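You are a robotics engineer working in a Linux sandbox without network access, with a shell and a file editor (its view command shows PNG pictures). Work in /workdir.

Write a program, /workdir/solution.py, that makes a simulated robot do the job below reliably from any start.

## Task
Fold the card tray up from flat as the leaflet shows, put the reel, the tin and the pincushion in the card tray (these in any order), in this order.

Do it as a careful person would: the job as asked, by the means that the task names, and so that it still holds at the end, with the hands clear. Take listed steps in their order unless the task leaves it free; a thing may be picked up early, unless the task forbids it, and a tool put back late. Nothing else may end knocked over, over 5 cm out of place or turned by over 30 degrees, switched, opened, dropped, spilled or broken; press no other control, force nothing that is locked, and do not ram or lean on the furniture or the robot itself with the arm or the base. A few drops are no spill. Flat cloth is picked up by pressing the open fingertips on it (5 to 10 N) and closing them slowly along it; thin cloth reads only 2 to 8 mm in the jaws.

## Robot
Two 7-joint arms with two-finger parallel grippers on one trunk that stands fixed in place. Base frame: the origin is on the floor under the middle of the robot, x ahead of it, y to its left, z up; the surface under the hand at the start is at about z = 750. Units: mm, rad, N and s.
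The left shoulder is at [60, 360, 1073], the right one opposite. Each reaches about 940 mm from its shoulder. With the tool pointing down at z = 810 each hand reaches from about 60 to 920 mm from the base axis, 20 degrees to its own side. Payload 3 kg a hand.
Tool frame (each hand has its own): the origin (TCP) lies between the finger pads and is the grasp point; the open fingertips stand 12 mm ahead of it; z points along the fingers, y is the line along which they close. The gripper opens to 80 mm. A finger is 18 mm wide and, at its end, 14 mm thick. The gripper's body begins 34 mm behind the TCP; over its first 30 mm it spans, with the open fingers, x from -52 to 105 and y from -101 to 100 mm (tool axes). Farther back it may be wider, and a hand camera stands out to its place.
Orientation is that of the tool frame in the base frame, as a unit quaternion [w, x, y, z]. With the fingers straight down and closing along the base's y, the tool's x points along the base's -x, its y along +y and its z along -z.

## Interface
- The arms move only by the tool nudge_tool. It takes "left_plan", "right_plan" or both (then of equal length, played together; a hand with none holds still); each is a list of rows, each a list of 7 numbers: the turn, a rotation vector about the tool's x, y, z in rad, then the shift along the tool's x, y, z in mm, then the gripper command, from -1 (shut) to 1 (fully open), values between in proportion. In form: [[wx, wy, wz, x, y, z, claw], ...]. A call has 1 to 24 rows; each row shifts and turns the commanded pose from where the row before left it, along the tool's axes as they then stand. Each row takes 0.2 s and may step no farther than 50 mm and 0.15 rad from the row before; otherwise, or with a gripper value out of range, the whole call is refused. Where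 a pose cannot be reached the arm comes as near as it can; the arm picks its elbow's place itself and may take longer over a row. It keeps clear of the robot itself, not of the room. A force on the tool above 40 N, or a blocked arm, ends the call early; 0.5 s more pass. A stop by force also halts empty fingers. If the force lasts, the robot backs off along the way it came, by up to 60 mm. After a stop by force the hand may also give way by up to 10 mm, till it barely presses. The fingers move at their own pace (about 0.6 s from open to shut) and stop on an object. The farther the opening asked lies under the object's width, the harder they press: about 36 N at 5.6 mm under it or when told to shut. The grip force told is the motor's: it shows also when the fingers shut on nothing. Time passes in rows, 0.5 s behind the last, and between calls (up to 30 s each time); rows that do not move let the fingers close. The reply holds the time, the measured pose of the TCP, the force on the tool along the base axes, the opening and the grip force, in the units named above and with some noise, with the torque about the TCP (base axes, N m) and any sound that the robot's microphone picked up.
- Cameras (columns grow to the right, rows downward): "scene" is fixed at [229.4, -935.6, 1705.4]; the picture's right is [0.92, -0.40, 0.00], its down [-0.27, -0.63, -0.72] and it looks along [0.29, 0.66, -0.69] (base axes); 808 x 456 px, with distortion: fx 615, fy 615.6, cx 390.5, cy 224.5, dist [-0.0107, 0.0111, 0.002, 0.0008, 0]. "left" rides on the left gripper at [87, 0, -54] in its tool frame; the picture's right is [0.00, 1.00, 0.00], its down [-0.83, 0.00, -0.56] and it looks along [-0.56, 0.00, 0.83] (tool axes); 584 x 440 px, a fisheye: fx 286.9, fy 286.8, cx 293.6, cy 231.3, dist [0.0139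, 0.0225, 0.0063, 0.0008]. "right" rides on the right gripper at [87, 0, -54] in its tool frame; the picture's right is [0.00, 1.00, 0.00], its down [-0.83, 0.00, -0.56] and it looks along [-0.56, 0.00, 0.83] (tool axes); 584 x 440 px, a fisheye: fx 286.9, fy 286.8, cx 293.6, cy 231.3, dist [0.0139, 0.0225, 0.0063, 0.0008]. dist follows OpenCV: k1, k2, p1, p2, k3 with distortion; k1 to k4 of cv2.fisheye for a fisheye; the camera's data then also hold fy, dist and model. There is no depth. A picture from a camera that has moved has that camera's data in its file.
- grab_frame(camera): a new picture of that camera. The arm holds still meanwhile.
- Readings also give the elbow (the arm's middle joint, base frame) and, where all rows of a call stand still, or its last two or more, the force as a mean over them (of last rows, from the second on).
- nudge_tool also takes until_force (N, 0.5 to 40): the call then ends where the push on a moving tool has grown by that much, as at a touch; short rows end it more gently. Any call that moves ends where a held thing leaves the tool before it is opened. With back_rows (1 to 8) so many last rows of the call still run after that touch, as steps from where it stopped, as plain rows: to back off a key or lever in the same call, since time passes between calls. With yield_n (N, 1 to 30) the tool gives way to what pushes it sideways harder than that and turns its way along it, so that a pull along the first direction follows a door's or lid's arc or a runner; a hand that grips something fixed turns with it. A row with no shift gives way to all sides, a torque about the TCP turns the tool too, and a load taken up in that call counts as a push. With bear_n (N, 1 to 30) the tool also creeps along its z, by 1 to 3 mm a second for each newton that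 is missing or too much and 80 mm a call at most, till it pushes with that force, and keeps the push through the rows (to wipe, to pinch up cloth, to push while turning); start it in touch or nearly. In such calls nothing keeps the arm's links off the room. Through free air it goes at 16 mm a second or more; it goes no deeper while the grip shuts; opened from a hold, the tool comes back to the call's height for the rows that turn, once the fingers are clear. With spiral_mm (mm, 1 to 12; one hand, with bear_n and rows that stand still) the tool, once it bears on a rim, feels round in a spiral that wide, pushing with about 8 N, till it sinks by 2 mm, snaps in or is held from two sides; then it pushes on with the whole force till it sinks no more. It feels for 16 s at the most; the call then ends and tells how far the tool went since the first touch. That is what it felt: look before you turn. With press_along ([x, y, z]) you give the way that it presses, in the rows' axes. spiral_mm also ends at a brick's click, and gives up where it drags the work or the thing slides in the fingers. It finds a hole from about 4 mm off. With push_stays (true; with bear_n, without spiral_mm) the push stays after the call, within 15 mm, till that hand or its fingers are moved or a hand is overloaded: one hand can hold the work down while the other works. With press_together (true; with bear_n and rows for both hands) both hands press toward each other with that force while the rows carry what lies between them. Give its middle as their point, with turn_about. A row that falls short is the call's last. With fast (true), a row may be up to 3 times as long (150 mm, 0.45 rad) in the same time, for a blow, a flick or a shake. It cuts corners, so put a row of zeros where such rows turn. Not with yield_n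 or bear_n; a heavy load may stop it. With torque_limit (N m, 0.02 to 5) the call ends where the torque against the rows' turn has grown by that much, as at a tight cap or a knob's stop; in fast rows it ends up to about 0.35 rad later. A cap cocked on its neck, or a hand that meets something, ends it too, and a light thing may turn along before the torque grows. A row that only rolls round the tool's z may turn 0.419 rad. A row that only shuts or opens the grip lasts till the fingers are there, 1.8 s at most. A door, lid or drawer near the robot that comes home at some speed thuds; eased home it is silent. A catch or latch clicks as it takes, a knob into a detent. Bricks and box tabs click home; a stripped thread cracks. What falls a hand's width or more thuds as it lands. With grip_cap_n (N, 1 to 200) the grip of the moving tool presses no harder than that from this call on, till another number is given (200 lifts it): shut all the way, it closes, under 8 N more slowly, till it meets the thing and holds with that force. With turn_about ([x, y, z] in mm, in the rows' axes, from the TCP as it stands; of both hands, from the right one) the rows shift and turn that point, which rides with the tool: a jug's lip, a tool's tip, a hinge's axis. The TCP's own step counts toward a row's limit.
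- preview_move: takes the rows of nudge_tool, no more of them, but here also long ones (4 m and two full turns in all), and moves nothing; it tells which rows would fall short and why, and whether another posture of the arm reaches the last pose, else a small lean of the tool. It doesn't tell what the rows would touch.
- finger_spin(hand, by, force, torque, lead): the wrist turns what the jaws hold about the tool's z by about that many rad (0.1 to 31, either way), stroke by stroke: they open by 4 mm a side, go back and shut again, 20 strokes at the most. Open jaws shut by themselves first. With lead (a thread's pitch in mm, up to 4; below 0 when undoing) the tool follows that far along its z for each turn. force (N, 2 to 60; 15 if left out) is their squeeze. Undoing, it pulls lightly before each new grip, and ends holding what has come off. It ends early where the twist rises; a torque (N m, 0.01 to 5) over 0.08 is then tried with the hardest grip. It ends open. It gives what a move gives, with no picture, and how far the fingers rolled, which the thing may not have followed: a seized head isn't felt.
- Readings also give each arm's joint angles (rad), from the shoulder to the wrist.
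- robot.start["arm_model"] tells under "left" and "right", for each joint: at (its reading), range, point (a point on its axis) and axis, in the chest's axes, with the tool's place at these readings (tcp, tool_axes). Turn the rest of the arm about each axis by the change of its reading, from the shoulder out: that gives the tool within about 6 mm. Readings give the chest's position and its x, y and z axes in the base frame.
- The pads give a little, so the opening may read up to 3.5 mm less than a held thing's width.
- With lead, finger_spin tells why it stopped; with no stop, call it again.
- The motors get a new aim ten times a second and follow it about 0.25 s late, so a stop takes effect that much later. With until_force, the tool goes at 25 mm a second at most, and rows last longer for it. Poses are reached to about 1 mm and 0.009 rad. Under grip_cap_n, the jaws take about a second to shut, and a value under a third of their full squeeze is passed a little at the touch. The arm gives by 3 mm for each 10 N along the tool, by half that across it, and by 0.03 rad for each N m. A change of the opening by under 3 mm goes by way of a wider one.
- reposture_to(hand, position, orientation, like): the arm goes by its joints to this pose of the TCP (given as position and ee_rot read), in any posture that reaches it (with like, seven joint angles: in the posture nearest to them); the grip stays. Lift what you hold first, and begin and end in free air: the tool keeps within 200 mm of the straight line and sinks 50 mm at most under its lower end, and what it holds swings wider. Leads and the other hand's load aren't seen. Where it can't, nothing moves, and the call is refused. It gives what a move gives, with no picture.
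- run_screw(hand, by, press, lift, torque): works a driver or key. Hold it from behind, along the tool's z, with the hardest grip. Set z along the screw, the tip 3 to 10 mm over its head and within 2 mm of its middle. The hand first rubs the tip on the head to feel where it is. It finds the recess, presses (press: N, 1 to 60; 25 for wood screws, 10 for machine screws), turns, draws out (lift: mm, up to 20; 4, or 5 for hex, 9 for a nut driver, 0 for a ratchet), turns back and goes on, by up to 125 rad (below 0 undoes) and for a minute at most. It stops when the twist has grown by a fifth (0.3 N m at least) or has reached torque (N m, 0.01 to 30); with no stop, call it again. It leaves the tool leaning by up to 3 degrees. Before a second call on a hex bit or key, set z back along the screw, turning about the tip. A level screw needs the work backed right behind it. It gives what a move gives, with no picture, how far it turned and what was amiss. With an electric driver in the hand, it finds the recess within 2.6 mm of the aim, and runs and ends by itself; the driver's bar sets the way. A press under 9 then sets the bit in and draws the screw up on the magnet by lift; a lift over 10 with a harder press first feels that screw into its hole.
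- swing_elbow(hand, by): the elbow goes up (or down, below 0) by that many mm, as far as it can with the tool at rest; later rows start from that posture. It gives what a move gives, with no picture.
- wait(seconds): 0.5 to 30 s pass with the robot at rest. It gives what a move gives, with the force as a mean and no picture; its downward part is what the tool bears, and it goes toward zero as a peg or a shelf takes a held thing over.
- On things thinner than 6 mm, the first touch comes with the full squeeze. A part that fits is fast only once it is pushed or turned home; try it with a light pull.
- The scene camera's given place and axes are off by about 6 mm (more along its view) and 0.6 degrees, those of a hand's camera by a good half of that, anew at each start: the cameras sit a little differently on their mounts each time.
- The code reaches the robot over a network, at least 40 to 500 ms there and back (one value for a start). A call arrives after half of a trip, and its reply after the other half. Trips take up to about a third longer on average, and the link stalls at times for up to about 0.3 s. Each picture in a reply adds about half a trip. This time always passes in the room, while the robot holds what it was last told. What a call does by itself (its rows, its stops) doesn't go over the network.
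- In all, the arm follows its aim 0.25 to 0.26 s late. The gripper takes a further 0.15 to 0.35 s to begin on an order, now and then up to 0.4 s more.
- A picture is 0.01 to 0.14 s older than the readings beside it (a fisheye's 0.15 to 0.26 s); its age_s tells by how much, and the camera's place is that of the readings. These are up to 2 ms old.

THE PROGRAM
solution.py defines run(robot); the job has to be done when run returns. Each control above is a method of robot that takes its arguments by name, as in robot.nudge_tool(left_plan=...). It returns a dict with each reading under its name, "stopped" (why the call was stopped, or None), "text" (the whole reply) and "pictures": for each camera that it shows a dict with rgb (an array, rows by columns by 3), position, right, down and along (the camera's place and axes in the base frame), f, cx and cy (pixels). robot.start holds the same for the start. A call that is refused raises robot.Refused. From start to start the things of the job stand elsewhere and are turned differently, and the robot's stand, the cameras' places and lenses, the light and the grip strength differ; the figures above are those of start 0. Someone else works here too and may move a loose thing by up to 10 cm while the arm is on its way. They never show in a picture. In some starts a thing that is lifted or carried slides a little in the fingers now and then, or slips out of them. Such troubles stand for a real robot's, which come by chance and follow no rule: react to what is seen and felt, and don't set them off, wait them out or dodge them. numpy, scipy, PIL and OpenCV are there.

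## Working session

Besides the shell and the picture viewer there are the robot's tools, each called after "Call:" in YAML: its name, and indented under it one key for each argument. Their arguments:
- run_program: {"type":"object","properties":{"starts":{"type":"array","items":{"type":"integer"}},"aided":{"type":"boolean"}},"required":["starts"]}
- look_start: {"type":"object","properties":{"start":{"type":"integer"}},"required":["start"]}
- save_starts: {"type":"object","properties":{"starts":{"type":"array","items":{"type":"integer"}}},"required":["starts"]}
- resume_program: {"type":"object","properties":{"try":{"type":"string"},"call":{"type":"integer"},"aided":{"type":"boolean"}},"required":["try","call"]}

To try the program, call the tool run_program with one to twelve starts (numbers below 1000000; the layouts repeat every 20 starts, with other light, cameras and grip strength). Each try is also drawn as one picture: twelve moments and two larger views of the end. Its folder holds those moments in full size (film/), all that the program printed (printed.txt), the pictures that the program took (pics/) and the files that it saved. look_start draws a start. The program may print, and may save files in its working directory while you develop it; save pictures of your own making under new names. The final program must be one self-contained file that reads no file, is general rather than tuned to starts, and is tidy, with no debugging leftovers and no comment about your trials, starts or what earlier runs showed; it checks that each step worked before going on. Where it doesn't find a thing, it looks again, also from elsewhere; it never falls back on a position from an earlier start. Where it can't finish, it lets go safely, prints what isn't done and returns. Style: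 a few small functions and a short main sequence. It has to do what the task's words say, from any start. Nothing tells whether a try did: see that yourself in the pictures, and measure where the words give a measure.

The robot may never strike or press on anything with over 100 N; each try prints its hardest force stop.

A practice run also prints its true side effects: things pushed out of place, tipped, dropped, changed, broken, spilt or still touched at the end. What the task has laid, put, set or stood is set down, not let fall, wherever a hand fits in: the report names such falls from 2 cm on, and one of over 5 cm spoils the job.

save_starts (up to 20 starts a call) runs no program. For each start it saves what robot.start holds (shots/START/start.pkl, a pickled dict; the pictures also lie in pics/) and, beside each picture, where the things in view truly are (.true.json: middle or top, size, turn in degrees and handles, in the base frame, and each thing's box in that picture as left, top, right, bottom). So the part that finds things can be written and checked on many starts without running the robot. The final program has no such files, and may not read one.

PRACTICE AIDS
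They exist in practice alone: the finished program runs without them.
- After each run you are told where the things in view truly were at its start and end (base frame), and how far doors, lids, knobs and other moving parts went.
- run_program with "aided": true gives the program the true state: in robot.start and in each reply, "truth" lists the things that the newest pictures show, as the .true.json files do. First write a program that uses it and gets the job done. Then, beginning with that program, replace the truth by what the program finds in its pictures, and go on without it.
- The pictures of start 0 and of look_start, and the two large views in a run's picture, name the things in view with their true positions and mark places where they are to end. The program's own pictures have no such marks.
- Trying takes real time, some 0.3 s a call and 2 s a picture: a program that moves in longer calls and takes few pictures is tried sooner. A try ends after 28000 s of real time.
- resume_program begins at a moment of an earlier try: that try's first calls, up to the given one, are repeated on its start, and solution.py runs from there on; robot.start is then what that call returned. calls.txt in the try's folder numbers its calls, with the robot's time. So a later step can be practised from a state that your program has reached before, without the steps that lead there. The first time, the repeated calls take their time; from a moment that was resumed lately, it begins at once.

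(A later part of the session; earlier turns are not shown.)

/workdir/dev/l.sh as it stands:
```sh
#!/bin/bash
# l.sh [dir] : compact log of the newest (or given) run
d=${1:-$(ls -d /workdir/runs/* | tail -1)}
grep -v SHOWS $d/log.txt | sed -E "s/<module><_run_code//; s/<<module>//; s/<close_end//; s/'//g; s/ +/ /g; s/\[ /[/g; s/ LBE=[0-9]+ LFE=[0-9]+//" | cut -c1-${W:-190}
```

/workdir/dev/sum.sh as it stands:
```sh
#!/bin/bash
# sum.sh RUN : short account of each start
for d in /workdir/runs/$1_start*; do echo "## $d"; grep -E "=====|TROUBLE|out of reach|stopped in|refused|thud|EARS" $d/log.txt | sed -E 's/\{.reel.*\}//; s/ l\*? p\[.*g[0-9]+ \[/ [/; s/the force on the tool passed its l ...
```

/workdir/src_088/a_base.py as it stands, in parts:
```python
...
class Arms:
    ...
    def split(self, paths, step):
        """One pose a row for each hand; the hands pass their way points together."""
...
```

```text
truly, at the start (base frame, mm): card tray middle [733.0, -24.0, 751.0], turned 97.0 degrees; reel middle [639.0, -373.0, 774.0], turned 175.0 degrees; card tray inside top [729.0, -24.0, 753.0], turned 97.0 degrees; tin middle [745.0, -346.0, 764.0], turned -84.0 degrees; pincushion middle [851.0, 274.0, 767.0], turned 144.0 degrees; card tray right back ear middle [623.0, 99.0, 751.0], turned to 0.0 degrees (shut 90.0, open 0.0); card tray right outer wall middle [716.0, 113.0, 751.0], turned to 0.0 degrees (shut 90.0, open 0.0); card tray right wall top middle [712.0, 145.0, 751.0], turned to 0.0 degrees (shut 90.0, open 0.0); card tray right inner wall middle [709.0, 177.0, 751.0], turned to 0.0 degrees (shut 90.0, open 0.0); card tray back wall middle [638.0, -35.0, 751.0], turned to 0.0 degrees (shut 90.0, open 0.0); card tray right front ear middle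 [810.0, 122.0, 751.0], turned to 0.0 degrees (shut 90.0, open 0.0); card tray left back ear middle [656.0, -169.0, 751.0], turned to 0.0 degrees (shut 90.0, open 0.0); card tray front wall middle [828.0, -12.0, 751.0], turned to 0.0 degrees (shut 90.0, open 0.0); card tray left inner wall middle [758.0, -224.0, 751.0], turned to 0.0 degrees (shut 90.0, open 0.0); card tray left wall top middle [754.0, -192.0, 751.0], turned to 0.0 degrees (shut 90.0, open 0.0); card tray left outer wall middle [750.0, -160.0, 751.0], turned to 0.0 degrees (shut 90.0, open 0.0)
truly, at the end (base frame, mm): card tray middle [657.0, -94.0, 751.0], turned 128.0 degrees; reel middle [654.0, -94.0, 777.0], turned 173.0 degrees; card tray inside top [654.0, -96.0, 753.0], turned 128.0 degrees; tin middle [688.0, -138.0, 767.0], turned -96.0 degrees; pincushion middle [620.0, -52.0, 770.0], turned 141.0 degrees; card tray right wall top middle [591.0, -11.0, 810.0], turned to 79.6 degrees (shut 90.0, open 0.0); card tray left wall top middle [722.0, -176.0, 810.0], turned to 83.5 degrees (shut 90.0, open 0.0); card tray back wall middle [605.0, -135.0, 781.0], turned to 89.7 degrees (shut 90.0, open 0.0); card tray front wall middle [711.0, -51.0, 781.0], turned to 85.2 degrees (shut 90.0, open 0.0); card tray right inner wall middle [594.0, -14.0, 782.0], turned to 99.6 degrees (shut 90.0, open 0.0); card tray left inner wall middle [720.0, -173.0, 782.0], turned to 95.7 degrees (shut 90.0, open 0.0); card tray right outer wall middle [589.0, -9.0, 781.0], turned to 89.6 degrees (shut 90.0, open 0.0); card tray left outer wall middle [724.0, -179.0, 781.0], turned to 89.5 degrees (shut 90.0, open 0.0); card tray right back ear middle [563.0, -34.0, 779.0], turned to 89.6 degrees (shut 90.0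, open 0.0); card tray left back ear middle [693.0, -199.0, 779.0], turned to 89.6 degrees (shut 90.0, open 0.0); leaflet middle [971.0, -181.0, 883.0], turned -92.0 degrees
truly, parts that move: card tray right back ear turns from 90 (shut) to 0 (open) degrees: 0 at the start, -5.7 to 160.7 on the way, 89.6 at the end; card tray right outer wall turns from 90 (shut) to 0 (open) degrees: 0 at the start, -0.1 to 90.5 on the way, 89.6 at the end; card tray right wall top turns from 90 (shut) to 0 (open) degrees: 0 at the start, 0 to 80.9 on the way, 79.6 at the end; card tray right inner wall turns from 90 (shut) to 0 (open) degrees: 0 at the start, 0 to 134.9 on the way, 99.6 at the end; card tray back wall turns from 90 (shut) to 0 (open) degrees: 0 at the start, 0 to 139.7 on the way, 89.7 at the end; card tray right front ear turns from 90 (shut) to 0 (open) degrees: 0 at the start, -1.7 to 154.4 on the way, 89.5 at the end; card tray left back ear turns from 90 (shut) to 0 (open) degrees: 0 at the start, -5.7 to 159.3 on the way, 89.6 at the end; card tray front wall turns from 90 (shut) to 0 (open) degrees: 0 at the start, 0 to 136.2 on the way, 85.2 at the end
put_in: the pincushion is not in the jaws
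The tray is folded and the three things are in it.

start 37: the program ran to its end; ended at 734 s after 374 calls; force stops 0; side effects: none; picture: runs/088_start37/film.png
truly, at the start (base frame, mm): card tray middle [645.0, 56.0, 751.0], turned -120.0 degrees; reel middle [531.0, -352.0, 774.0], turned -112.0 degrees; card tray inside top [649.0, 54.0, 753.0], turned -120.0 degrees; tin middle [587.0, -228.0, 764.0], turned -112.0 degrees; pincushion middle [585.0, 376.0, 767.0], turned 46.0 degrees; card tray front wall middle [562.0, 104.0, 751.0], turned to 0.0 degrees (shut 90.0, open 0.0); card tray left front ear middle [632.0, 220.0, 751.0], turned to 0.0 degrees (shut 90.0, open 0.0); card tray left outer wall middle [714.0, 175.0, 751.0], turned to 0.0 degrees (shut 90.0, open 0.0); card tray right front ear middle [496.0, -13.0, 751.0], turned to 0.0 degrees (shut 90.0, open 0.0); card tray left wall top middle [731.0, 203.0, 751.0], turned to 0.0 degrees (shut 90.0, open 0.0); card tray right inner wall middle [544.0, -118.0, 751.0], turned to 0.0 degrees (shut 90.0, open 0.0); card tray left inner wall middle [747.0, 231.0, 751.0], turned to 0.0 degrees (shut 90.0, open 0.0); card tray right wall top middle [560.0, -90.0, 751.0], turned to 0.0 degrees (shut 90.0, open 0.0); card tray right back ear middle [659.0, -108.0, 751.0], turned to 0.0 degrees (shut 90.0, open 0.0); card tray right outer wall middle [576.0, -62.0, 751.0], turned to 0.0 degrees (shut 90.0, open 0.0); card tray back wall middle [728.0, 8.0, 751.0], turned to 0.0 degrees (shut 90.0, open 0.0)
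truly, at the end (base frame, mm): card tray middle [560.0, 99.0, 751.0], turned -128.0 degrees; reel middle [560.0, 102.0, 777.0], turned -110.0 degrees; card tray inside top [563.0, 96.0, 753.0], turned -128.0 degrees; tin middle [523.0, 58.0, 767.0], turned -102.0 degrees; pincushion middle [591.0, 142.0, 770.0], turned 48.0 degrees; card tray left wall top middle [625.0, 182.0, 810.0], turned to 86.8 degrees (shut 90.0, open 0.0); card tray right wall top middle [495.0, 16.0, 810.0], turned to 82.3 degrees (shut 90.0, open 0.0); card tray front wall middle [507.0, 140.0, 781.0], turned to 89.8 degrees (shut 90.0, open 0.0); card tray back wall middle [614.0, 56.0, 781.0], turned to 85.8 degrees (shut 90.0, open 0.0); card tray left inner wall middle [622.0, 179.0, 781.0], turned to 92.5 degrees (shut 90.0, open 0.0); card tray right inner wall middle [497.0, 19.0, 782.0], turned to 97.0 degrees (shut 90.0, open 0.0); card tray left outer wall middle [627.0, 184.0, 781.0], turned to 89.5 degrees (shut 90.0, open 0.0); card tray right outer wall middle [493.0, 13.0, 781.0], turned to 89.5 degrees (shut 90.0, open 0.0); leaflet middle [927.0, 45.0, 883.0], turned -97.0 degrees
truly, parts that move: card tray front wall turns from 90 (shut) to 0 (open) degrees: 0 at the start, 0 to 139.4 on the way, 89.8 at the end; card tray left front ear turns from 90 (shut) to 0 (open) degrees: 0 at the start, -5.2 to 158.5 on the way, 89.6 at the end; card tray left outer wall turns from 90 (shut) to 0 (open) degrees: 0 at the start, -0.1 to 90.5 on the way, 89.5 at the end; card tray right front ear turns from 90 (shut) to 0 (open) degrees: 0 at the start, -5.2 to 166.7 on the way, 89.6 at the end; card tray left wall top turns from 90 (shut) to 0 (open) degrees: 0 at the start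, 0 to 88.2 on the way, 86.8 at the end; card tray right inner wall turns from 90 (shut) to 0 (open) degrees: 0 at the start, 0 to 135.7 on the way, 97 at the end; card tray left inner wall turns from 90 (shut) to 0 (open) degrees: 0 at the start, 0 to 139 on the way, 92.5 at the end; card tray right wall top turns from 90 (shut) to 0 (open) degrees: 0 at the start, 0 to 83.6 on the way, 82.3 at the end
put_in: stopped in row 10 (right hand): the held thing left the tool; the commanded pose is now the measured one
The tray is folded and the three things are in it.

start 38: the program ran to its end; ended at 696 s after 395 calls; force stops 0; side effects: none; picture: runs/088_start38/film.png
truly, at the start (base frame, mm): card tray middle [458.0, 69.0, 751.0], turned 97.0 degrees; reel middle [659.0, -118.0, 774.0], turned 62.0 degrees; card tray inside top [454.0, 68.0, 753.0], turned 97.0 degrees; tin middle [454.0, -230.0, 764.0], turned -101.0 degrees; pincushion middle [715.0, 408.0, 767.0], turned -34.0 degrees; card tray left inner wall middle [482.0, -132.0, 751.0], turned to 0.0 degrees (shut 90.0, open 0.0); card tray left wall top middle [478.0, -100.0, 751.0], turned to 0.0 degrees (shut 90.0, open 0.0); card tray left outer wall middle [474.0, -68.0, 751.0], turned to 0.0 degrees (shut 90.0, open 0.0); card tray left front ear middle [567.0, -54.0, 751.0], turned to 0.0 degrees (shut 90.0, open 0.0); card tray left back ear middle [380.0, -76.0, 751.0], turned to 0.0 degrees (shut 90.0, open 0.0); card tray right front ear middle [536.0, 213.0, 751.0], turned to 0.0 degrees (shut 90.0, open 0.0); card tray right wall top middle [438.0, 237.0, 751.0], turned to 0.0 degrees (shut 90.0, open 0.0); card tray right outer wall middle [442.0, 205.0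, 751.0], turned to 0.0 degrees (shut 90.0, open 0.0); card tray right inner wall middle [434.0, 269.0, 751.0], turned to 0.0 degrees (shut 90.0, open 0.0); card tray front wall middle [553.0, 80.0, 751.0], turned to 0.0 degrees (shut 90.0, open 0.0); card tray right back ear middle [349.0, 191.0, 751.0], turned to 0.0 degrees (shut 90.0, open 0.0)
truly, at the end (base frame, mm): card tray middle [518.0, -65.0, 751.0], turned 130.0 degrees; reel middle [515.0, -66.0, 777.0], turned 101.0 degrees; card tray inside top [515.0, -67.0, 753.0], turned 130.0 degrees; tin middle [551.0, -108.0, 767.0], turned -101.0 degrees; pincushion middle [481.0, -23.0, 770.0], turned -34.0 degrees; card tray left wall top middle [586.0, -145.0, 810.0], turned to 84.4 degrees (shut 90.0, open 0.0); card tray right wall top middle [451.0, 16.0, 810.0], turned to 80.4 degrees (shut 90.0, open 0.0); card tray back wall middle [467.0, -107.0, 781.0], turned to 89.2 degrees (shut 90.0, open 0.0); card tray front wall middle [570.0, -21.0, 781.0], turned to 87.3 degrees (shut 90.0, open 0.0); card tray right inner wall middle [453.0, 13.0, 782.0], turned to 98.8 degrees (shut 90.0, open 0.0); card tray left inner wall middle [583.0, -142.0, 782.0], turned to 94.8 degrees (shut 90.0, open 0.0); card tray left outer wall middle [588.0, -148.0, 781.0], turned to 89.5 degrees (shut 90.0, open 0.0); card tray right outer wall middle [449.0, 19.0, 781.0], turned to 89.6 degrees (shut 90.0, open 0.0); card tray left back ear middle [557.0, -169.0, 780.0], turned to 89.6 degrees (shut 90.0, open 0.0); card tray right back ear middle [422.0, -8.0, 780.0], turned to 89.6 degrees (shut 90.0, open 0.0); leaflet middle [900.0, -22.0, 883.0], turned -109.0 degrees
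truly, parts that move: card tray left inner wall turns from 90 (shut) to 0 (open) degrees: 0 at the start, 0 to 137.4 on the way, 94.8 at the end; card tray left wall top turns from 90 (shut) to 0 (open) degrees: 0 at the start, 0 to 86.5 on the way, 84.4 at the end; card tray left outer wall turns from 90 (shut) to 0 (open) degrees: 0 at the start, -0.1 to 90.5 on the way, 89.5 at the end; card tray left front ear turns from 90 (shut) to 0 (open) degrees: 0 at the start, -3.3 to 166.1 on the way, 89.6 at the end; card tray left back ear turns from 90 (shut) to 0 (open) degrees: 0 at the start, -8.3 to 157.8 on the way, 89.6 at the end; card tray right front ear turns from 90 (shut) to 0 (open) degrees: 0 at the start, -3.3 to 155.5 on the way, 89.6 at the end; card tray right wall top turns from 90 (shut) to 0 (open) degrees: 0 at the start, 0 to 81.9 on the way, 80.4 at the end; card tray right outer wall turns from 90 (shut) to 0 (open) degrees: 0 at the start, 0 to 90.6 on the way, 89.6 at the end
set_aside: the reel is not in the jaws
The tray is folded and the three things are in it.

start 39: the program ran to its end; ended at 826 s after 443 calls; force stops 1, the hardest at 40 N; side effects: none; picture: runs/088_start39/film.png
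truly, at the start (base frame, mm): card tray middle [469.0, 57.0, 751.0], turned -71.0 degrees; reel middle [433.0, -280.0, 774.0], turned 157.0 degrees; card tray inside top [473.0, 59.0, 753.0], turned -71.0 degrees; tin middle [354.0, -244.0, 764.0], turned -71.0 degrees; pincushion middle [462.0, 339.0, 767.0], turned 63.0 degrees; card tray right inner wall middle [535.0, -133.0, 751.0], turned to 0.0 degrees (shut 90.0, open 0.0); card tray right wall top middle [525.0, -103.0, 751.0], turned to 0.0 degrees (shut 90.0, open 0.0); card tray right outer wall middle [514.0, -72.0, 751.0], turned to 0.0 degrees (shut 90.0, open 0.0); card tray left back ear middle [513.0, 216.0, 751.0], turned to 0.0 degrees (shut 90.0, open 0.0); card tray right front ear middle [424.0, -101.0, 751.0], turned to 0.0 degrees (shut 90.0, open 0.0); card tray right back ear middle [602.0, -39.0, 751.0], turned to 0.0 degrees (shut 90.0, open 0.0); card tray left inner wall middle [402.0, 248.0, 751.0], turned to 0.0 degrees (shut 90.0, open 0.0); card tray left wall top middle [413.0, 218.0, 751.0], turned to 0.0 degrees (shut 90.0, open 0.0); card tray left outer wall middle [423.0, 187.0, 751.0], turned to 0.0 degrees (shut 90.0, open 0.0); leaflet middle [748.0, 42.0, 883.0], turned -92.0 degrees; card tray back wall middle [559.0, 89.0, 751.0], turned to 0.0 degrees (shut 90.0, open 0.0)
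truly, at the end (base frame, mm): card tray middle [474.0, -58.0, 751.0], turned -33.0 degrees; reel middle [477.0, -65.0, 777.0], turned 174.0 degrees; card tray inside top [476.0, -55.0, 753.0], turned -33.0 degrees; tin middle [523.0, -86.0, 767.0], turned -81.0 degrees; pincushion middle [427.0, -30.0, 770.0], turned 63.0 degrees; card tray right wall top middle [562.0, -116.0, 810.0], turned to 79.2 degrees (shut 90.0, open 0.0); card tray left wall top middle [386.0, 0.0, 810.0], turned to 83.0 degrees (shut 90.0, open 0.0); card tray front wall middle [437.0, -114.0, 781.0], turned to 89.6 degrees (shut 90.0, open 0.0); card tray back wall middle [512.0, -1.0, 781.0], turned to 86.3 degrees (shut 90.0, open 0.0); card tray right inner wall middle [559.0, -114.0, 782.0], turned to 99.9 degrees (shut 90.0, open 0.0); card tray left inner wall middle [389.0, -3.0, 782.0], turned to 96.2 degrees (shut 90.0, open 0.0); card tray right outer wall middle [565.0, -118.0, 781.0], turned to 89.6 degrees (shut 90.0, open 0.0); card tray left outer wall middle [383.0, 1.0, 781.0], turned to 89.5 degrees (shut 90.0, open 0.0); card tray right front ear middle [542.0, -147.0, 779.0], turned to 89.6 degrees (shut 90.0, open 0.0); leaflet middle [748.0, 42.0, 883.0], turned -92.0 degrees
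truly, parts that move: card tray right inner wall turns from 90 (shut) to 0 (open) degrees: 0 at the start, 0 to 137.8 on the way, 99.9 at the end; card tray right wall top turns from 90 (shut) to 0 (open) degrees: 0 at the start, 0 to 80.9 on the way, 79.2 at the end; card tray right outer wall turns from 90 (shut) to 0 (open) degrees: 0 at the start, -0.1 to 90.5 on the way, 89.6 at the end; card tray left back ear turns from 90 (shut) to 0 (open) degrees: 0 at the start, -5.6 to 154.2 on the way, 89.5 at the end; card tray right front ear turns from 90 (shut) to 0 (open) degrees: 0 at the start, -4.2 to 155.9 on the way, 89.6 at the end; card tray right back ear turns from 90 (shut) to 0 (open) degrees: 0 at the start, -5.6 to 163.1 on the way, 89.6 at the end; card tray left inner wall turns from 90 (shut) to 0 (open) degrees: 0 at the start, 0 to 135.9 on the way, 96.2 at the end; card tray left wall top turns from 90 (shut) to 0 (open) degrees: 0 at the start, 0 to 84.2 on the way, 83 at the end
put_in: the tin has come down on something
The tray is folded and the three things are in it.
```

```bash
cd /workdir && dev/sum.sh 088 | grep -v "held thing left" | cut -c1-170
```

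```text
## /workdir/runs/088_start25
   set_aside['pincushion']    TROUBLE the pincushion is not in the jaws
   fold_ears['left']    EARS [[0.52, 0.94], [0.07, 0.27]]
   close_end['left']    TROUBLE the tabs have not clicked
   close_end['left']    TROUBLE the tabs have not clicked
   close_end['left']    TROUBLE the tabs have not clicked
   close_end['left']    TROUBLE the tabs have not clicked
   set_aside: 4; 
The tray is folded and the three things are in it.
## /workdir/runs/088_start26
   set_aside['reel'] 66 clamp<slide_blank {'bear_n': 8.0} ['stopped in row 5 (left hand): F> 40 N 
   fold_ears['left']    EARS [[0.45, 0.78], [0.12, 0.21]]
   close_end['right']    TROUBLE the tabs have not clicked
   set_aside: 2; 
The tray is folded and the three things are in it.
## /workdir/runs/088_start30
   close_end['right'] 254 touch_table<start_flap {'until_force': 2} ['stopped in row 8 (right hand): F> 40 N 
   set_aside: 1; 
The tray is folded and the three things are in it.
## /workdir/runs/088_start31
   fold_ears['left']    EARS [[0.54, 0.9], [0.11, 0.3]]
   close_end['left'] 218 tuck_flap<close_end  ['stopped in row 3 (right hand): F> 40 N 
   close_end['left']    TROUBLE the tabs have not clicked
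   put_in['tin']    TROUBLE the tin is not in the jaws
   set_aside: 1; 
The tray is folded and the three things are in it.
## /workdir/runs/088_start32
   set_aside['reel'] 69 touch_table<slide_blank {'until_force': 2} ['stopped in row 7 (right hand): F> 40 N 
   set_aside: 2; 
The tray is folded and the three things are in it.
## /workdir/runs/088_start33
   slide_blank[] 29 touch_table<slide_blank {'until_force': 2} ['stopped in row 8 (left hand): F> 40 N 
   slide_blank[] 30 touch_table<slide_blank {'until_force': 2} ['stopped in row 1 (left hand): F> 40 N 
   slide_blank[]    TROUBLE the fingers have come down on the card
   close_end['left'] 222 press_home<close_end  ['stopped in row 4 (right hand): F> 40 N 
   put_in['reel']    TROUBLE the reel has moved
   set_aside: 0; 
The tray is folded and the three things are in it.
## /workdir/runs/088_start34
   set_aside: 1; 
The tray is folded and the three things are in it.
## /workdir/runs/088_start35
   put_in['reel']    TROUBLE the reel has come down on something
   set_aside: 2; 
The tray is folded and the three things are in it.
## /workdir/runs/088_start36
   close_end['right'] 214 tuck_flap<close_end  ['stopped in row 6 (left hand): F> 40 N 
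   put_in['pincushion']    TROUBLE the pincushion is not in the jaws
   set_aside: 1; 
The tray is folded and the three things are in it.
## /workdir/runs/088_start37
   set_aside: 1; 
The tray is folded and the three things are in it.
## /workdir/runs/088_start38
   set_aside['reel']    TROUBLE the reel is not in the jaws
   set_aside: 2; 
The tray is folded and the three things are in it.
## /workdir/runs/088_start39
   fold_ears['right']    EARS [[0.41, 0.69], [0.11, 0.35]]
   close_end['right'] 245 tuck_flap<close_end  ['stopped in row 3 (left hand): F> 40 N 
   put_in['tin']    TROUBLE the tin has come down on something
   set_aside: 3; 
The tray is folded and the three things are in it.
```

```bash
cd /workdir && W=175 dev/l.sh runs/088_start25 | awk '/===== close_end/{c++} c==2 || c==1' | grep -n "=====\|TROUBLE" ; W=175 dev/l.sh runs/088_start25 | awk '/===== close_end/{c++} c>=1' | awk '/TROUBLE the tabs/{t++} t<1' | tail -75
```

```text
1:===== close_end [left] t 422.2 {reel: array([585.5, -353.5]), tin: array([685.9, -270.8]), pincushion: array([464.2, 275.4])}
70: TROUBLE the tabs have not clicked
145: TROUBLE the tabs have not clicked
221: TROUBLE the tabs have not clicked
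292: TROUBLE the tabs have not clicked
345:===== pull_tray [left] t 1054.4 {reel: array([585.5, -353.5]), tin: array([685.9, -270.8]), pincushion: array([464.2, 275.4])}
361:===== close_end [right] t 1076.8 {reel: array([585.5, -353.5]), tin: array([685.9, -270.8]), pincushion: array([464.2, 275.4])}
366:===== set_aside [pincushion] t 1079.3 {reel: array([585.5, -353.5]), tin: array([685.9, -270.8]), pincushion: array([464.2, 275.4])}
428:===== put_in [pincushion] t 1190.5 {reel: array([585.5, -353.5]), tin: array([685.9, -270.8]), pincushion: array([463.5, 394.5])}
451:===== put_in [reel] t 1227.4 {reel: array([585.5, -353.5]), tin: array([685.9, -270.8]), pincushion: array([580.8, 177.8])}
477:===== put_in [tin] t 1271.3 {reel: array([543.6, 141.8]), tin: array([685.9, -270.8]), pincushion: array([581.8, 179.3])}
===== close_end [left] t 422.2 {reel: array([585.5, -353.5]), tin: array([685.9, -270.8]), pincushion: array([464.2, 275.4])}
234 travel<look l* p[0.8 -0.2 199.9] F[-0.4 -0.5 0.1] w79.8 g0 | r p[-311.6 -170. 228.8] F[0.4 0.3 0.2] w0.0 g33 
235 grab<look l* p[0.8 0.1 199.8] F[0.4 -0.7 0.1] w79.8 g0 | r p[-311.6 -170. 228.8] F[0.7 -0.3 -0.9] w0.0 g32 
236 LOOK left 
 FIT 15 [542.1 53.6] 54.2 0.65 
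237 travel<pinch_wall l* p[250.9 -1.8 138.1] F[0.8 -0.9 -0.3] w0.0 g31 | r* p[-77.3 -72.6 130.9] F[0.3 0.3 0.4] w60.0 g0 
238 reposture right [0.2, 0.4, 0.36, 2.09, -0.22, 0.69, -0.23] -> [0.55, 0.37, 0.0, 2.1, 0.0, 0.67, -0.39] err [0.1 -0. 0.3] dt 1.5 
239 pinch_wall<hold_wall l p[251. -1.2 138.6] F[0.3 -0.2 0.3] w0.0 g30 | r* p[-78.5 -72.5 84.3] F[0.1 -0.3 0.2] w60.0 g0 
240 lower<pinch_wall {until_force: 8} l p[251. -1.2 138.5] F[-0.8 0.9 -0.5] w0.0 g30 | r* p[-78.7 -67.4 35. ] F[-0.1 0. 0.1] w60.0 g0 
241 pinch_wall<hold_wall l p[251. -1.2 138.5] F[0.8 0.6 -0.7] w0.0 g30 | r* p[-78.7 -67. 35.8] F[0.4 -0.5 0.3] w2.5 g42 
242 keep_down<hold_wall {bear_n: 14, push_stays: True} l p[250.9 -1. 138.7] F[-0.2 0.2 0.3] w0.0 g30 | r* p[-78.2 -67.3 35.7] F[-4. 1.1 12.4] w2.5 g42 
243 start_flap l* p[252.1 -1.3 67.8] F[0.6 0. 0.4] w0.0 g30 | r p[-77.7 -67.6 35.6] F[-0.5 -0.3 14.2] w2.5 g42 
244 lower<start_flap {until_force: 8} l* p[251.7 0.4 17.5] F[0.5 0.2 0.8] w0.0 g31 | r p[-77.5 -67.6 35.5] F[-3.5 1.2 16.7] w2.5 g42 
245 touch_table<start_flap {until_force: 2} l* p[251.3 0.6 12.4] F[-0.1 0. -0.5] w0.0 g30 | r p[-77.3 -67.7 35.4] F[-3.9 1. 14.8] w2.5 g43 
246 press<start_flap {bear_n: 6} l* p[244.5 1.4 12.5] F[4.6 1.3 0.1] w0.0 g30 | r p[-77.9 -67.7 35.2] F[-0.1 -0.4 12.3] w2.5 g41 
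247 press<start_flap {bear_n: 9} l* p[240.1 1.5 35.2] F[7.8 2.4 2.2] w0.0 g30 | r p[-78.5 -67.7 35.1] F[-4. 0.4 15.7] w2.5 g42 
248 press<start_flap {bear_n: 9} l* p[227.5 1.4 53.7] F[6.9 2.2 4.4] w0.0 g30 | r p[-78.5 -67.7 35. ] F[-3. -0.4 14.1] w2.5 g42 
249 press<start_flap {bear_n: 9} l* p[207.8 1. 67.3] F[3.9 3.8 5.9] w0.0 g30 | r p[-78.6 -67.7 34.9] F[-4.5 -0.1 13. ] w2.5 g42 
250 start_flap l* p[252.9 0.3 34.3] F[0.2 -0.5 0.3] w0.0 g30 | r p[-78.3 -67.8 34.8] F[-4.6 1. 17.1] w2.5 g42 
251 sweep<raise_flap l* p[153.7 -0.9 99.1] F[2.3 -0.6 1.2] w0.0 g30 | r p[-77.9 -67.8 34.6] F[-4.4 0.6 13.8] w2.5 g42 
252 sweep<raise_flap l* p[89.3 -1.9 94.4] F[-0.7 0.3 2.6] w0.0 g30 | r p[-77.7 -68. 34.5] F[-4.2 1.2 15.7] w2.5 g42 
253 straddle<raise_flap l* p[118.6 -0.6 75.3] F[0.3 -0. 2.3] w62.3 g1 | r p[-77.5 -67.9 34.5] F[-3.3 1.7 16.1] w2.5 g43 
254 straddle<raise_flap l* p[96.8 -0.5 71.5] F[1.7 1.6 1.5] w47.3 g1 | r p[-77.5 -67.9 34.4] F[-2.7 0.7 13.6] w2.5 g42 
255 release<draw_walls_in l p[96.5 -0.9 71.4] F[-1.1 -0.5 2. ] w47.2 g1 | r* p[-80.1 -66.9 34.4] F[0.1 0.2 0. ] w22.7 g0 
256 rise<draw_walls_in l p[96.7 -0.8 71.3] F[0.2 -0.7 2.3] w47.2 g0 | r* p[-79.6 -66.7 91.2] F[-0.5 -0.4 0.5] w22.7 g0 
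257 draw_walls_in l p[96.7 -0.8 71.3] F[-0.3 0. 1.9] w47.2 g0 | r* p[-107.5 -0.9 80.6] F[0.6 -0. -0.1] w79.6 g0 
258 draw_walls_in {bear_n: 7} l p[96.7 -0.8 71.4] F[-1.1 0.5 2.7] w47.0 g1 | r* p[-106.6 -1.4 73.6] F[-0.4 -1.5 6.1] w79.5 g0 
259 draw_walls_in l p[96.7 -0.8 71.4] F[-0.4 -0.1 1.3] w47.0 g1 | r* p[-106.8 -1.2 73.1] F[-1. -0.8 5.5] w69.4 g0 
260 keep_down<draw_walls_in {bear_n: 10, push_stays: True} l p[96.6 -0.7 71.4] F[-0.5 -1.1 2.2] w47.2 g1 | r* p[-106.6 -1.3 72.9] F[-2. -0.5 10.7] w69.0 g0 
261 draw_walls_in l p[96.6 -0.7 71.4] F[0.5 0.7 2.1] w47.2 g1 | r* p[-105.2 -0.4 71.4] F[-1.1 -0.3 7.8] w59.6 g0 
262 keep_down<draw_walls_in {bear_n: 10, push_stays: True} l p[96.6 -0.7 71.4] F[-0.4 -0.7 1.5] w47.2 g1 | r* p[-104.9 -0.3 71.3] F[-1.9 -0.1 10.1] w59.7 g0 
263 draw_walls_in l p[96.6 -0.7 71.4] F[-0.2 -0.2 2.5] w47.4 g1 | r* p[-101.8 -0.3 70.1] F[-1.5 0. 10. ] w49.5 g0 
264 keep_down<draw_walls_in {bear_n: 10, push_stays: True} l p[96.6 -0.7 71.4] F[0.1 -0.9 1. ] w47.4 g1 | r* p[-101.8 -0.4 70.1] F[-2.1 -0.2 10.8] w49.5 g0 
265 draw_walls_in l p[96.6 -0.7 71.4] F[0.3 -0.2 3.4] w47.4 g0 | r* p[-101.9 0.2 68.9] F[-1.1 -0.5 7.2] w39.8 g0 
266 keep_down<draw_walls_in {bear_n: 10, push_stays: True} l p[96.6 -0.7 71.4] F[0.5 0.2 1.1] w47.1 g1 | r* p[-101.7 0.2 68.8] F[-1. 0.6 9.5] w39.7 g0 
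267 draw_walls_in l p[96.6 -0.7 71.4] F[-0.4 0.1 1.7] w47.1 g1 | r* p[-100.5 -0.3 69.9] F[0.3 0.7 12.5] w45.0 g0 
268 keep_down<draw_walls_in {bear_n: 8, push_stays: True} l p[96.6 -0.7 71.4] F[-0.5 0.1 2. ] w46.8 g0 | r* p[-100.8 -0.4 70.1] F[-0. -0.3 7. ] w44.9 g0 
269 tuck_flap l* p[95.2 -0. 63.9] F[0.8 -1. 0.5] w42.8 g2 | r p[-101. -0.3 70.1] F[-0.7 -0.7 8.7] w44.9 g0 
270 tuck_flap l* p[96.8 0.2 54.3] F[1.4 0.5 3.6] w33.7 g2 | r p[-101. -0.3 70. ] F[-0.2 -0. 8.3] w44.9 g0 
271 tuck_flap l* p[99.4 0.3 47.8] F[-0.9 -1.4 1.7] w24.1 g1 | r p[-102. 0. 65.3] F[0.5 -0.5 2.6] w45.3 g0 
272 tuck_flap l* p[99.3 -0.7 34. ] F[-0.4 -0.1 4.6] w26.3 g1 | r p[-101.7 -0.2 63.5] F[0.5 -1.4 7.9] w45.3 g0 
273 tuck_flap l* p[106.7 0.7 31.3] F[3.2 1.8 2.7] w8.8 g36 | r p[-101.6 -0.2 63.6] F[0.3 -0.2 7. ] w45.7 g0 
274 press_home l* p[106.3 1.1 31.2] F[-2.3 1.8 -0.3] w12.8 g1 | r p[-101.6 -0.2 63.6] F[0.3 -0.1 8.3] w45.4 g0 
275 press_home l* p[106.4 1.2 31.2] F[-0.3 0. 0.6] w10.4 g6 | r p[-101.5 -0.3 63.6] F[-0.3 -0.5 9. ] w45.7 g0 
276 press_home {bear_n: 15} l* p[106.8 -0.2 29.8] F[-2.6 5.1 14.5] w10.3 g4 | r p[-101.7 -0.2 63.7] F[0.3 -1.8 7.8] w45.9 g0 
277 press_home {bear_n: 30} l* p[107. -0.6 29. ] F[-2.5 12. 32.6] w10.2 g6 | r p[-101.9 -0.2 63.8] F[-0. -1.5 6.7] w45.9 g0 
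278 press_home {bear_n: 2} l* p[106.9 0.3 29. ] F[1.7 -1.5 1.9] w10.2 g4 | r p[-101.7 -0.1 63.6] F[-1. -0.6 8.2] w45.5 g0 
279 press_home l* p[106.6 0.3 29.3] F[0.5 1.5 5.2] w14.0 g0 | r p[-101.7 -0.1 63.6] F[0.1 -0.5 7.6] w45.5 g0 
280 press_home l* p[106.6 0.2 29.3] F[1.5 0.1 2.9] w9.3 g11 | r p[-101.6 -0.2 63.6] F[-0.3 -1.2 8.4] w45.5 g0 
281 press_home {bear_n: 15} l* p[106.6 0.1 29.2] F[-1. 4.5 16.3] w9.3 g12 | r p[-101.7 -0.1 63.6] F[0.3 -0.1 7.6] w45.5 g0 
282 press_home {bear_n: 30} l* p[106.6 -0.3 28.8] F[-1.7 10.5 31.3] w9.4 g12 | r p[-101.8 0. 63.6] F[-0.7 -2.7 7.6] w45.3 g0 
283 press_home {bear_n: 2} l* p[106.7 -0. 28.9] F[0.1 -1.7 3.5] w9.4 g12 | r p[-101.6 -0. 63.5] F[-1.6 -1.6 8.9] w45.4 g0 
284 press_home l* p[107.1 1.4 29.5] F[1.1 2.9 3.1] w13.9 g1 | r p[-101.5 0. 63.5] F[0.2 -2. 7.7] w45.3 g0 
285 press_home l* p[106.9 0.9 29.6] F[0.6 0.5 3.4] w9.3 g19 | r p[-101.4 0.1 63.5] F[-0.6 -1.6 8.5] w45.3 g0 
286 press_home {bear_n: 15} l* p[106.8 0.7 29.3] F[-1.1 5.1 13. ] w9.9 g2 | r p[-101.5 0.1 63.5] F[0. -2.1 7.8] w45.5 g0 
287 press_home {bear_n: 30} l* p[106.8 0.3 28.9] F[-2.3 12.5 31.6] w9.9 g2 | r p[-101.8 0.1 63.6] F[0.6 -2.4 7.7] w45.5 g0 
288 press_home {bear_n: 2} l* p[106.7 0.6 29.2] F[-0.2 -0.1 2.8] w9.9 g3 | r p[-101.5 0. 63.5] F[0.3 -1. 8.2] w45.5 g0 
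289 press_home l* p[106.9 0.8 29.4] F[0. 1. 3.7] w14.1 g1 | r p[-101.5 0. 63.5] F[-2. -1.3 7.8] w45.5 g0 
290 press_home l* p[106.8 0.7 29.4] F[-0.4 -0. 2.6] w9.9 g3 | r p[-101.4 0.1 63.5] F[-0.7 -1.5 7.6] w45.5 g0 
291 press_home {bear_n: 15} l* p[106.8 0.3 29.1] F[-0.1 4.7 12.5] w10.0 g3 | r p[-101.5 0.1 63.5] F[-0.2 -2.3 7.9] w45.6 g0 
292 press_home {bear_n: 30} l* p[107. -0.1 28.7] F[-1.5 8.1 28.8] w10.0 g3 | r p[-101.8 0.1 63.5] F[-0.1 -1.7 7.3] w45.6 g0 
293 press_home {bear_n: 2} l* p[107.1 0.4 29.1] F[0.3 0.6 4.2] w10.0 g3 | r p[-101.5 0.1 63.4] F[-0.6 -0.8 8.5] w45.7 g0 
294 press_home l* p[107.1 0.5 29.3] F[-0.1 0.9 3.5] w14.3 g0 | r p[-101.5 0. 63.4] F[-0.6 -1.3 8. ] w45.7 g0 
295 press_home l* p[107. 0.5 29.3] F[0.4 0.1 3.2] w9.7 g12 | r p[-101.4 0.1 63.5] F[0.7 -0.4 7.8] w45.7 g0 
296 press_home {bear_n: 15} l* p[107. 0.5 29.2] F[-0.3 5.1 14.6] w9.7 g11 | r p[-101.5 0.1 63.5] F[1.6 -2.2 6.7] w45.5 g0 
297 press_home {bear_n: 30} l* p[107. -0. 28.8] F[-1.2 8.8 29.8] w9.7 g12 | r p[-101.7 0.1 63.5] F[0.2 -1.6 7.6] w45.5 g0 
298 press_home {bear_n: 2} l* p[106.9 0.6 28.9] F[0.7 0.4 3.2] w9.7 g12 | r p[-101.5 0.1 63.4] F[-1.1 -2. 9. ] w45.5 g0 
299 press_home l* p[106.8 0.9 29.3] F[-0.8 -0.2 3.2] w13.4 g1 | r p[-101.4 0.2 63.4] F[-0.2 -0.9 8.3] w45.5 g0 
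300 press_home l* p[106.9 0.9 29.6] F[1.9 0.5 2.9] w23.0 g0 | r p[-101.4 0.2 63.4] F[-0. -1.1 8.1] w45.5 g0 
```

```bash
cd /workdir && W=150 dev/l.sh runs/088_start25 | awk '/===== close_end/{c++} c>=1' | awk '/TROUBLE the tabs/{t++} t>=1' | awk '/===== pull_tray/{exit} 1' | grep -E "draw_walls_in l|tuck_flap|bear_n: 30|LOOK|FIT|TROUBLE|heard|straddle|sweep" | grep -v keep_down | sed -E 's/<raise_flap//; s/ g[0-9]+ *$//' | awk '/bear_n: 30/{k++; if(k>2 && !/heard/) next} /TROUBLE/{k=0} 1' | head -110
```

```text
 TROUBLE the tabs have not clicked
307 LOOK left 
 FIT 15 [528.5 60.8] 49.6 0.43 
318 sweep l* p[146.6 0.3 100.2] F[0.5 0. 0.3] w0.1 g29 | r p[-77.7 -67.2 34.4] F[-2.1 0.6 15.7] w2.5
319 sweep l* p[88.8 -0.1 94.6] F[0.6 -0. 0.1] w0.1 g30 | r p[-77.6 -67.1 34.4] F[-1.6 -0.1 13.4] w2.5
320 sweep l* p[213.4 0. 82.5] F[1.1 0.1 0.4] w0.1 g29 | r p[-77.4 -67.2 34.3] F[0.8 -0.3 14.3] w2.5
321 sweep l* p[105.9 -1. 81.3] F[0.7 -0.5 -0.1] w0.1 g29 | r p[-77.5 -67.1 34.1] F[-2.2 1. 16. ] w2.5
322 straddle l* p[110.2 -0.5 71.5] F[0.7 0.2 0.1] w45.6 g0 | r p[-77.5 -67.1 34. ] F[-2.3 0.1 14.4] w2.5
323 straddle l* p[99.7 -0.5 56. ] F[4. 1.5 2.5] w31.2 g18 | r p[-78.3 -67.2 34.2] F[-3.4 0.8 16.5] w2.5
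324 release<draw_walls_in l p[96.3 -1.7 55.2] F[-0.4 -0.6 0.8] w35.9 g1 | r* p[-80.1 -66.8 35.2] F[-0. -0.1 0.1] w22.6
325 rise<draw_walls_in l p[96.2 -1.6 55. ] F[-0.9 0.6 -0.4] w35.9 g1 | r* p[-80.3 -66.3 90.8] F[0.1 -0.9 -0.4] w22.6
326 draw_walls_in l p[96.2 -1.6 55.1] F[-0.7 -0.2 0.6] w35.9 g1 | r* p[-108.2 -0.3 81.1] F[-0.2 0.1 -0.9] w79.7
328 draw_walls_in l p[96.6 -1.6 54.9] F[1.5 -1. 0.9] w35.9 g1 | r* p[-107.7 -0.6 71.9] F[-0.8 -1.6 5.6] w70.3
330 draw_walls_in l p[96.5 -1.6 54.8] F[1.6 0.6 -0.2] w36.2 g1 | r* p[-104.4 -0.4 70.2] F[-1.1 -1.8 9.5] w59.7
332 draw_walls_in l p[96.2 -1.7 54.8] F[0.3 -0.3 -0.3] w36.4 g1 | r* p[-103. 0.1 67.2] F[-0.3 -1.2 3.8] w49.1
334 draw_walls_in l p[96.5 -1.6 55. ] F[0.3 -0.4 0.6] w36.3 g1 | r* p[-100.9 0.8 64.5] F[-0.2 1.6 10.9] w40.5
336 draw_walls_in l p[96.2 -1.5 55. ] F[-0.8 -0.6 0.1] w36.3 g1 | r* p[-100.8 0.3 64.7] F[-0.7 1. 11.1] w45.6
338 tuck_flap l* p[92.9 -0.8 62.3] F[3.8 -0.4 0.3] w42.4 g2 | r p[-101.4 0.4 65.1] F[-1.7 2.2 9. ] w45.6
339 tuck_flap l* p[92.5 -0.3 54.9] F[-0.8 -0.3 2.1] w33.1 g1 | r p[-101.9 0.2 65.4] F[-0.6 1.6 7.1] w45.6
340 tuck_flap l* p[96. -0.4 47.1] F[-2.1 0.8 0.7] w24.7 g1 | r p[-101.8 -0.1 65.4] F[-1.1 1.3 8.1] w45.7
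341 tuck_flap l* p[94.1 -0.3 30.9] F[-3.4 0.6 1.8] w25.6 g1 | r p[-101.8 -0.1 65.5] F[0.3 -0. 8. ] w45.7
342 tuck_flap l* p[99.7 0.4 30.3] F[-3.1 0.3 -0.4] w8.8 g40 | r p[-101.1 -0.1 65.4] F[-0. -1.1 9.2] w45.6
347 press_home {bear_n: 30} l* p[102.1 -2.6 29. ] F[-8.8 8.2 28.5] w9.4 g2 | r p[-101.4 -0.2 65.6] F[0.7 -1.5 8.7] w45.6
352 press_home {bear_n: 30} l* p[103.3 -2.3 28.9] F[-6.7 10. 29. ] w9.5 g8 | r p[-101.6 -0.2 65.6] F[0.7 -1.5 8.4] w45.8
 TROUBLE the tabs have not clicked
380 LOOK left 
 FIT 15 [517. 68.5] 48.3 0.42 
391 sweep l* p[145.6 -0.5 100.6] F[0.6 -0.4 -0.3] w0.0 g30 | r p[-74.3 -65.1 34.3] F[-4.9 -0.2 15.8] w2.6
392 sweep l* p[89. 0.1 94. ] F[0.4 -0.3 0. ] w0.0 g31 | r p[-74.4 -65.1 34.2] F[-1.2 -0. 12.6] w2.6
393 sweep l* p[213.8 0.5 82.3] F[-0.9 0.3 0.3] w0.0 g31 | r p[-74.9 -64.8 33.8] F[-1.6 -0.9 16.9] w2.6
394 sweep l* p[106.4 0.4 80.9] F[0.5 -0.3 0.9] w0.0 g31 | r p[-74.8 -64.8 33.7] F[-3.4 0.8 16.3] w2.6
395 straddle l* p[110.8 0.4 71.1] F[-0. -0.4 -1.5] w45.5 g1 | r p[-74.6 -64.7 33.6] F[0.9 0. 11.2] w2.6
396 straddle l* p[98.5 -0.7 57.4] F[2.7 -0.4 3.9] w36.8 g2 | r p[-75.1 -64.7 33.5] F[-4.8 -0.5 14.2] w2.6
397 release<draw_walls_in l p[97.5 -0.3 56. ] F[0.1 0.5 2.6] w36.8 g1 | r* p[-77.4 -64.7 33.6] F[-1. 0.2 -0.1] w22.6
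398 rise<draw_walls_in l p[96.8 0.4 55. ] F[0.4 0.3 2.5] w36.3 g0 | r* p[-77.9 -64.6 90.7] F[0. 0.3 0.4] w22.6
399 draw_walls_in l p[96.9 0.4 54.8] F[-0.3 0.3 1.5] w36.3 g1 | r* p[-108.2 1.2 80. ] F[-0. 0.5 -1. ] w79.7
401 draw_walls_in l p[97.2 0.3 54.7] F[1.6 -1. 0. ] w36.4 g1 | r* p[-107.2 0.3 71.6] F[-0.5 -2.3 6.8] w70.0
403 draw_walls_in l p[97. 0.4 54.6] F[1.3 -0.6 -0.2] w36.4 g1 | r* p[-105.2 0.4 69.8] F[-2. -0.9 10.6] w59.4
405 draw_walls_in l p[96.9 0.4 54.6] F[0.1 -0.6 -0.2] w36.4 g1 | r* p[-102.7 -0.3 66.2] F[-0.7 -1.7 3.2] w50.2
407 draw_walls_in l p[97.1 0.4 54.8] F[1.5 0.4 0.3] w36.3 g1 | r* p[-101.2 1.3 65. ] F[-2.2 1.1 13.2] w40.4
409 draw_walls_in l p[96.9 0.4 54.8] F[0.7 -0.3 0.2] w36.3 g1 | r* p[-100.7 0.7 64.6] F[0.3 -1.4 11.1] w46.5
411 tuck_flap l* p[96.2 -0.8 63.7] F[1.5 0.5 -0.8] w42.5 g1 | r p[-101.1 0.8 64.9] F[-0.8 -1.8 9.3] w46.4
412 tuck_flap l* p[95.2 0.3 54.4] F[-0.7 -0.3 2.2] w32.8 g1 | r p[-100.9 0.9 65. ] F[0.4 -0.8 8.9] w46.5
413 tuck_flap l* p[98.4 0.8 47.8] F[-1.3 -0.1 1.4] w24.3 g0 | r p[-101. 1.1 65.1] F[-0.9 0.3 9.1] w46.2
414 tuck_flap l* p[96.6 0.1 31. ] F[-1.5 0.3 1.2] w26.9 g1 | r p[-101. 1.1 65.1] F[-0.7 0.5 7.7] w46.2
415 tuck_flap l* p[102.2 0.2 30.5] F[-3.6 2. 0. ] w8.3 g42 | r p[-100.7 0.8 65.1] F[0.3 -0.7 8.6] w46.2
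421 press_home {bear_n: 30} l* p[104.2 -0.8 29.1] F[-3.9 13.8 29.8] w9.5 g4 | r p[-101.4 0.8 65.3] F[1. -1.5 6.6] w45.9
426 press_home {bear_n: 30} l* p[104.3 -1.1 29. ] F[-4.9 9.8 30.4] w9.2 g8 | r p[-101.7 0.8 65.2] F[1.2 -1.3 7.2] w46.0
 TROUBLE the tabs have not clicked
454 LOOK left 
 FIT 15 [504.6 74.5] 45.8 0.41 
465 sweep l* p[145. 1.8 99.7] F[0.1 0.1 -0.2] w0.1 g32 | r p[-77. -68.5 35. ] F[0.1 -0.2 15.4] w2.6
466 sweep l* p[89.2 -0.6 94.6] F[0.5 0.1 -0.2] w0.1 g33 | r p[-77. -68.5 35. ] F[2.8 -0.6 11.6] w2.6
467 sweep l* p[214.6 -0.4 81.1] F[-0.1 -0.5 -0.8] w0.1 g32 | r p[-77. -68.5 34.9] F[1. -0.2 14.9] w2.6
468 sweep l* p[106.2 -1. 82. ] F[0.3 -0.5 1.1] w0.1 g32 | r p[-77. -68.5 34.9] F[-0.1 0.7 14.2] w2.6
469 straddle l* p[110.4 -0.9 71.7] F[0.9 0.1 0.6] w45.1 g0 | r p[-76.9 -68.5 34.8] F[-0.8 0.2 15.4] w2.6
470 straddle l* p[98.5 -0.7 57.1] F[5.2 1.1 0.8] w35.7 g4 | r p[-77.2 -68.4 34.7] F[-4.2 -0. 15.7] w2.6
471 release<draw_walls_in l p[97. -1.5 56.8] F[-0.6 0.1 1.7] w36.2 g1 | r* p[-79.3 -68.2 35.9] F[-0.8 0.2 0.4] w22.6
472 rise<draw_walls_in l p[97.1 -1.6 56.6] F[-0.6 -0.3 1.8] w39.9 g0 | r* p[-78.8 -68.1 89.4] F[-0.1 -0.4 -0.4] w22.6
473 draw_walls_in l p[96.7 -1.4 56.8] F[-1.4 0.4 1.6] w36.1 g2 | r* p[-109.3 0.5 80.1] F[0.4 0.2 -0.6] w79.7
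475 draw_walls_in l p[97.2 -1.3 56.7] F[1.4 -0. 0.8] w36.0 g1 | r* p[-107. 0.4 72.3] F[-1.5 -0.5 7. ] w69.4
477 draw_walls_in l p[97. -1.3 56.6] F[0. 0.8 -0.3] w35.9 g1 | r* p[-104.8 0.6 70.9] F[-0.6 0.9 8. ] w59.7
479 draw_walls_in l p[97. -1.2 56.5] F[1.5 0.5 -0.3] w35.9 g1 | r* p[-102.3 0.6 69.4] F[-0.1 0.9 9.6] w49.4
481 draw_walls_in l p[96.9 -1.4 56.4] F[0.1 0.6 0.7] w35.9 g1 | r* p[-101.5 0.1 66. ] F[-0.1 -2. 3.3] w40.3
483 draw_walls_in l p[96.8 -1.3 56.6] F[-0.5 0.6 -0.6] w35.9 g1 | r* p[-100.8 -0.5 65. ] F[-0.6 -2.1 9.5] w46.1
485 tuck_flap l* p[94.8 -1.3 62.5] F[3.3 -1.4 0.1] w42.3 g1 | r p[-101.4 -0.3 65.2] F[-0.4 -0.2 7.7] w46.3
486 tuck_flap l* p[94.1 -0.7 53.9] F[-2.1 -0.5 2.3] w35.0 g1 | r p[-101.1 -0.3 65.1] F[0.1 -0.4 7.4] w46.4
487 tuck_flap l* p[97.8 -0.5 47.3] F[-0.9 -1.2 1.3] w24.3 g1 | r p[-101. -0.3 65.2] F[-0.1 -0.1 7.8] w46.4
488 tuck_flap l* p[98.4 -0. 31.6] F[-0.6 0. 0.9] w26.2 g0 | r p[-101.3 -0.3 65.3] F[-0.1 0. 8.2] w46.3
489 tuck_flap l* p[103.7 1.1 30.8] F[-3.4 2.2 0.8] w8.4 g42 | r p[-100.7 -0.9 65.7] F[0.3 -1.3 8.5] w46.3
495 press_home {bear_n: 30} l* p[104.7 0.2 29.7] F[-5. 13.2 29.2] w8.9 g23 | r p[-101.3 -0.7 65.5] F[1. -1.9 7.6] w45.7
500 press_home {bear_n: 30} l* p[105. -0.6 28.6] F[-4.3 10.7 29. ] w10.1 g1 | r p[-101.2 -0.5 65.6] F[0.3 -1. 7.9] w45.9
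 TROUBLE the tabs have not clicked
523 LOOK left 
 FIT 15 [495.2 78.4] 42.7 0.39 
534 sweep l* p[146.9 -0.5 99.6] F[-0.4 0.5 -0.2] w0.0 g23 | r p[-74.4 -66.3 33.2] F[-4.6 0.5 14.2] w2.6
535 sweep l* p[88.2 1.7 95.2] F[0.7 0.3 0.1] w0.0 g23 | r p[-74.2 -66.2 32.9] F[-2.6 -0.7 17.3] w2.6
536 sweep l* p[213.5 1.4 82.2] F[0.2 -0.6 -0.1] w0.0 g23 | r p[-74.3 -66.1 32.7] F[-4.3 -1.4 16.7] w2.6
537 sweep l* p[105.3 1.3 82.4] F[0.4 -0.5 1.5] w0.0 g23 | r p[-74.4 -66.2 32.4] F[-5.2 1.6 16.6] w2.6
538 straddle l* p[109.9 1.2 73.1] F[-0. -0.8 -0.1] w45.2 g1 | r p[-74.2 -66.2 32.4] F[-1.9 -0.6 13.7] w2.6
539 straddle l* p[98.4 0.7 58.4] F[5.9 -1.3 4.3] w34.4 g5 | r p[-75.1 -66.1 32.4] F[-6.4 0.2 15.7] w2.6
540 release<draw_walls_in l p[96. 1.5 56.1] F[-1.1 0.7 0. ] w36.4 g1 | r* p[-77.1 -66.6 33.4] F[0.1 0.2 -0.2] w22.8
541 rise<draw_walls_in l p[96. 1.5 56.1] F[0.3 0.3 1.1] w36.3 g1 | r* p[-78.4 -67. 90.1] F[0.3 0.2 0.8] w22.8
542 draw_walls_in l p[96. 1.6 56.2] F[-0.9 0.2 1.3] w36.3 g0 | r* p[-110.6 -1.5 80.6] F[0.3 -1.5 0.5] w79.9
544 draw_walls_in l p[96.5 1.5 56. ] F[1.5 0.7 -0.7] w36.4 g1 | r* p[-106.6 -0.5 72.2] F[-0.7 -0.5 8.6] w69.5
546 draw_walls_in l p[96.2 1.6 55.9] F[0.7 0.5 0.2] w36.3 g1 | r* p[-104.7 -0.6 70.6] F[-1.7 1.1 9.4] w60.2
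548 draw_walls_in l p[96.2 1.6 55.9] F[1.2 0.5 0.8] w36.3 g0 | r* p[-102.7 -0.9 69.5] F[-2. 0.9 7.9] w49.5
550 draw_walls_in l p[96.2 1.6 55.9] F[1.6 -0.1 0.3] w36.3 g0 | r* p[-101.5 -0.6 67.8] F[-2. 0.2 9.8] w40.1
552 draw_walls_in l p[96.3 1.7 56. ] F[0.9 -0. 0.5] w36.3 g0 | r* p[-100.2 -0.7 69.1] F[-0.4 1.2 11.6] w45.2
554 tuck_flap l* p[93.4 1.1 61.2] F[1.7 -0.9 -0.5] w42.6 g1 | r p[-100.5 -1.1 69.4] F[-0.2 0.5 7.8] w45.8
555 tuck_flap l* p[94.9 -0.9 54.7] F[1.1 0.5 1. ] w34.6 g1 | r p[-100.2 -1. 69.3] F[1.6 -1.4 8. ] w45.8
556 tuck_flap l* p[97.5 -1.1 47.2] F[-1.2 -1. 0.4] w25.0 g0 | r p[-100.5 -1. 69.3] F[0.7 -0.8 9.1] w45.7
557 tuck_flap l* p[96. -0.5 31.3] F[-0.6 0.7 -0.8] w26.2 g1 | r p[-100.5 -0.9 69.3] F[-0.6 0.3 8.2] w45.7
558 tuck_flap l* p[102.4 -0.4 31. ] F[-3.8 -0.2 0.1] w8.6 g42 | r p[-99.7 -1. 69.2] F[1.5 -0.7 8.1] w45.7
562 press_home {bear_n: 30} l* p[104.3 -1.8 26.9] F[-3.7 9.4 28.5] w9.8 g5 | r p[-100.3 -1. 69.2] F[0.8 -1.2 7.4] w45.6 g0 [heard: click, click]
```

```bash
cd /workdir && python3 - <<'E'
import cv2,glob,re,numpy as np
L=open('runs/088_start25/log.txt').read().split('\n')
ids=[]
on=False
for l in L:
    if l.startswith('===== close_end'): on=True
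    if l.startswith('===== pull_tray'): on='last'
    m=re.match(r'(\d+) LOOK',l)
    if m and on:
        ids.append(int(m[1]))
        if on=='last': break
print(ids)
ims=[cv2.resize(cv2.imread(f'runs/088_start25/shot_{i:03d}.png')[40:290,90:500],None,fx=1.3,fy=1.3) for i in ids[:6]]
cv2.imwrite('pics/m.png',np.vstack([np.hstack(ims[i:i+2]) for i in (0,2,4)]))
E
```

```text
[236, 307, 380, 454, 523, 570]
```

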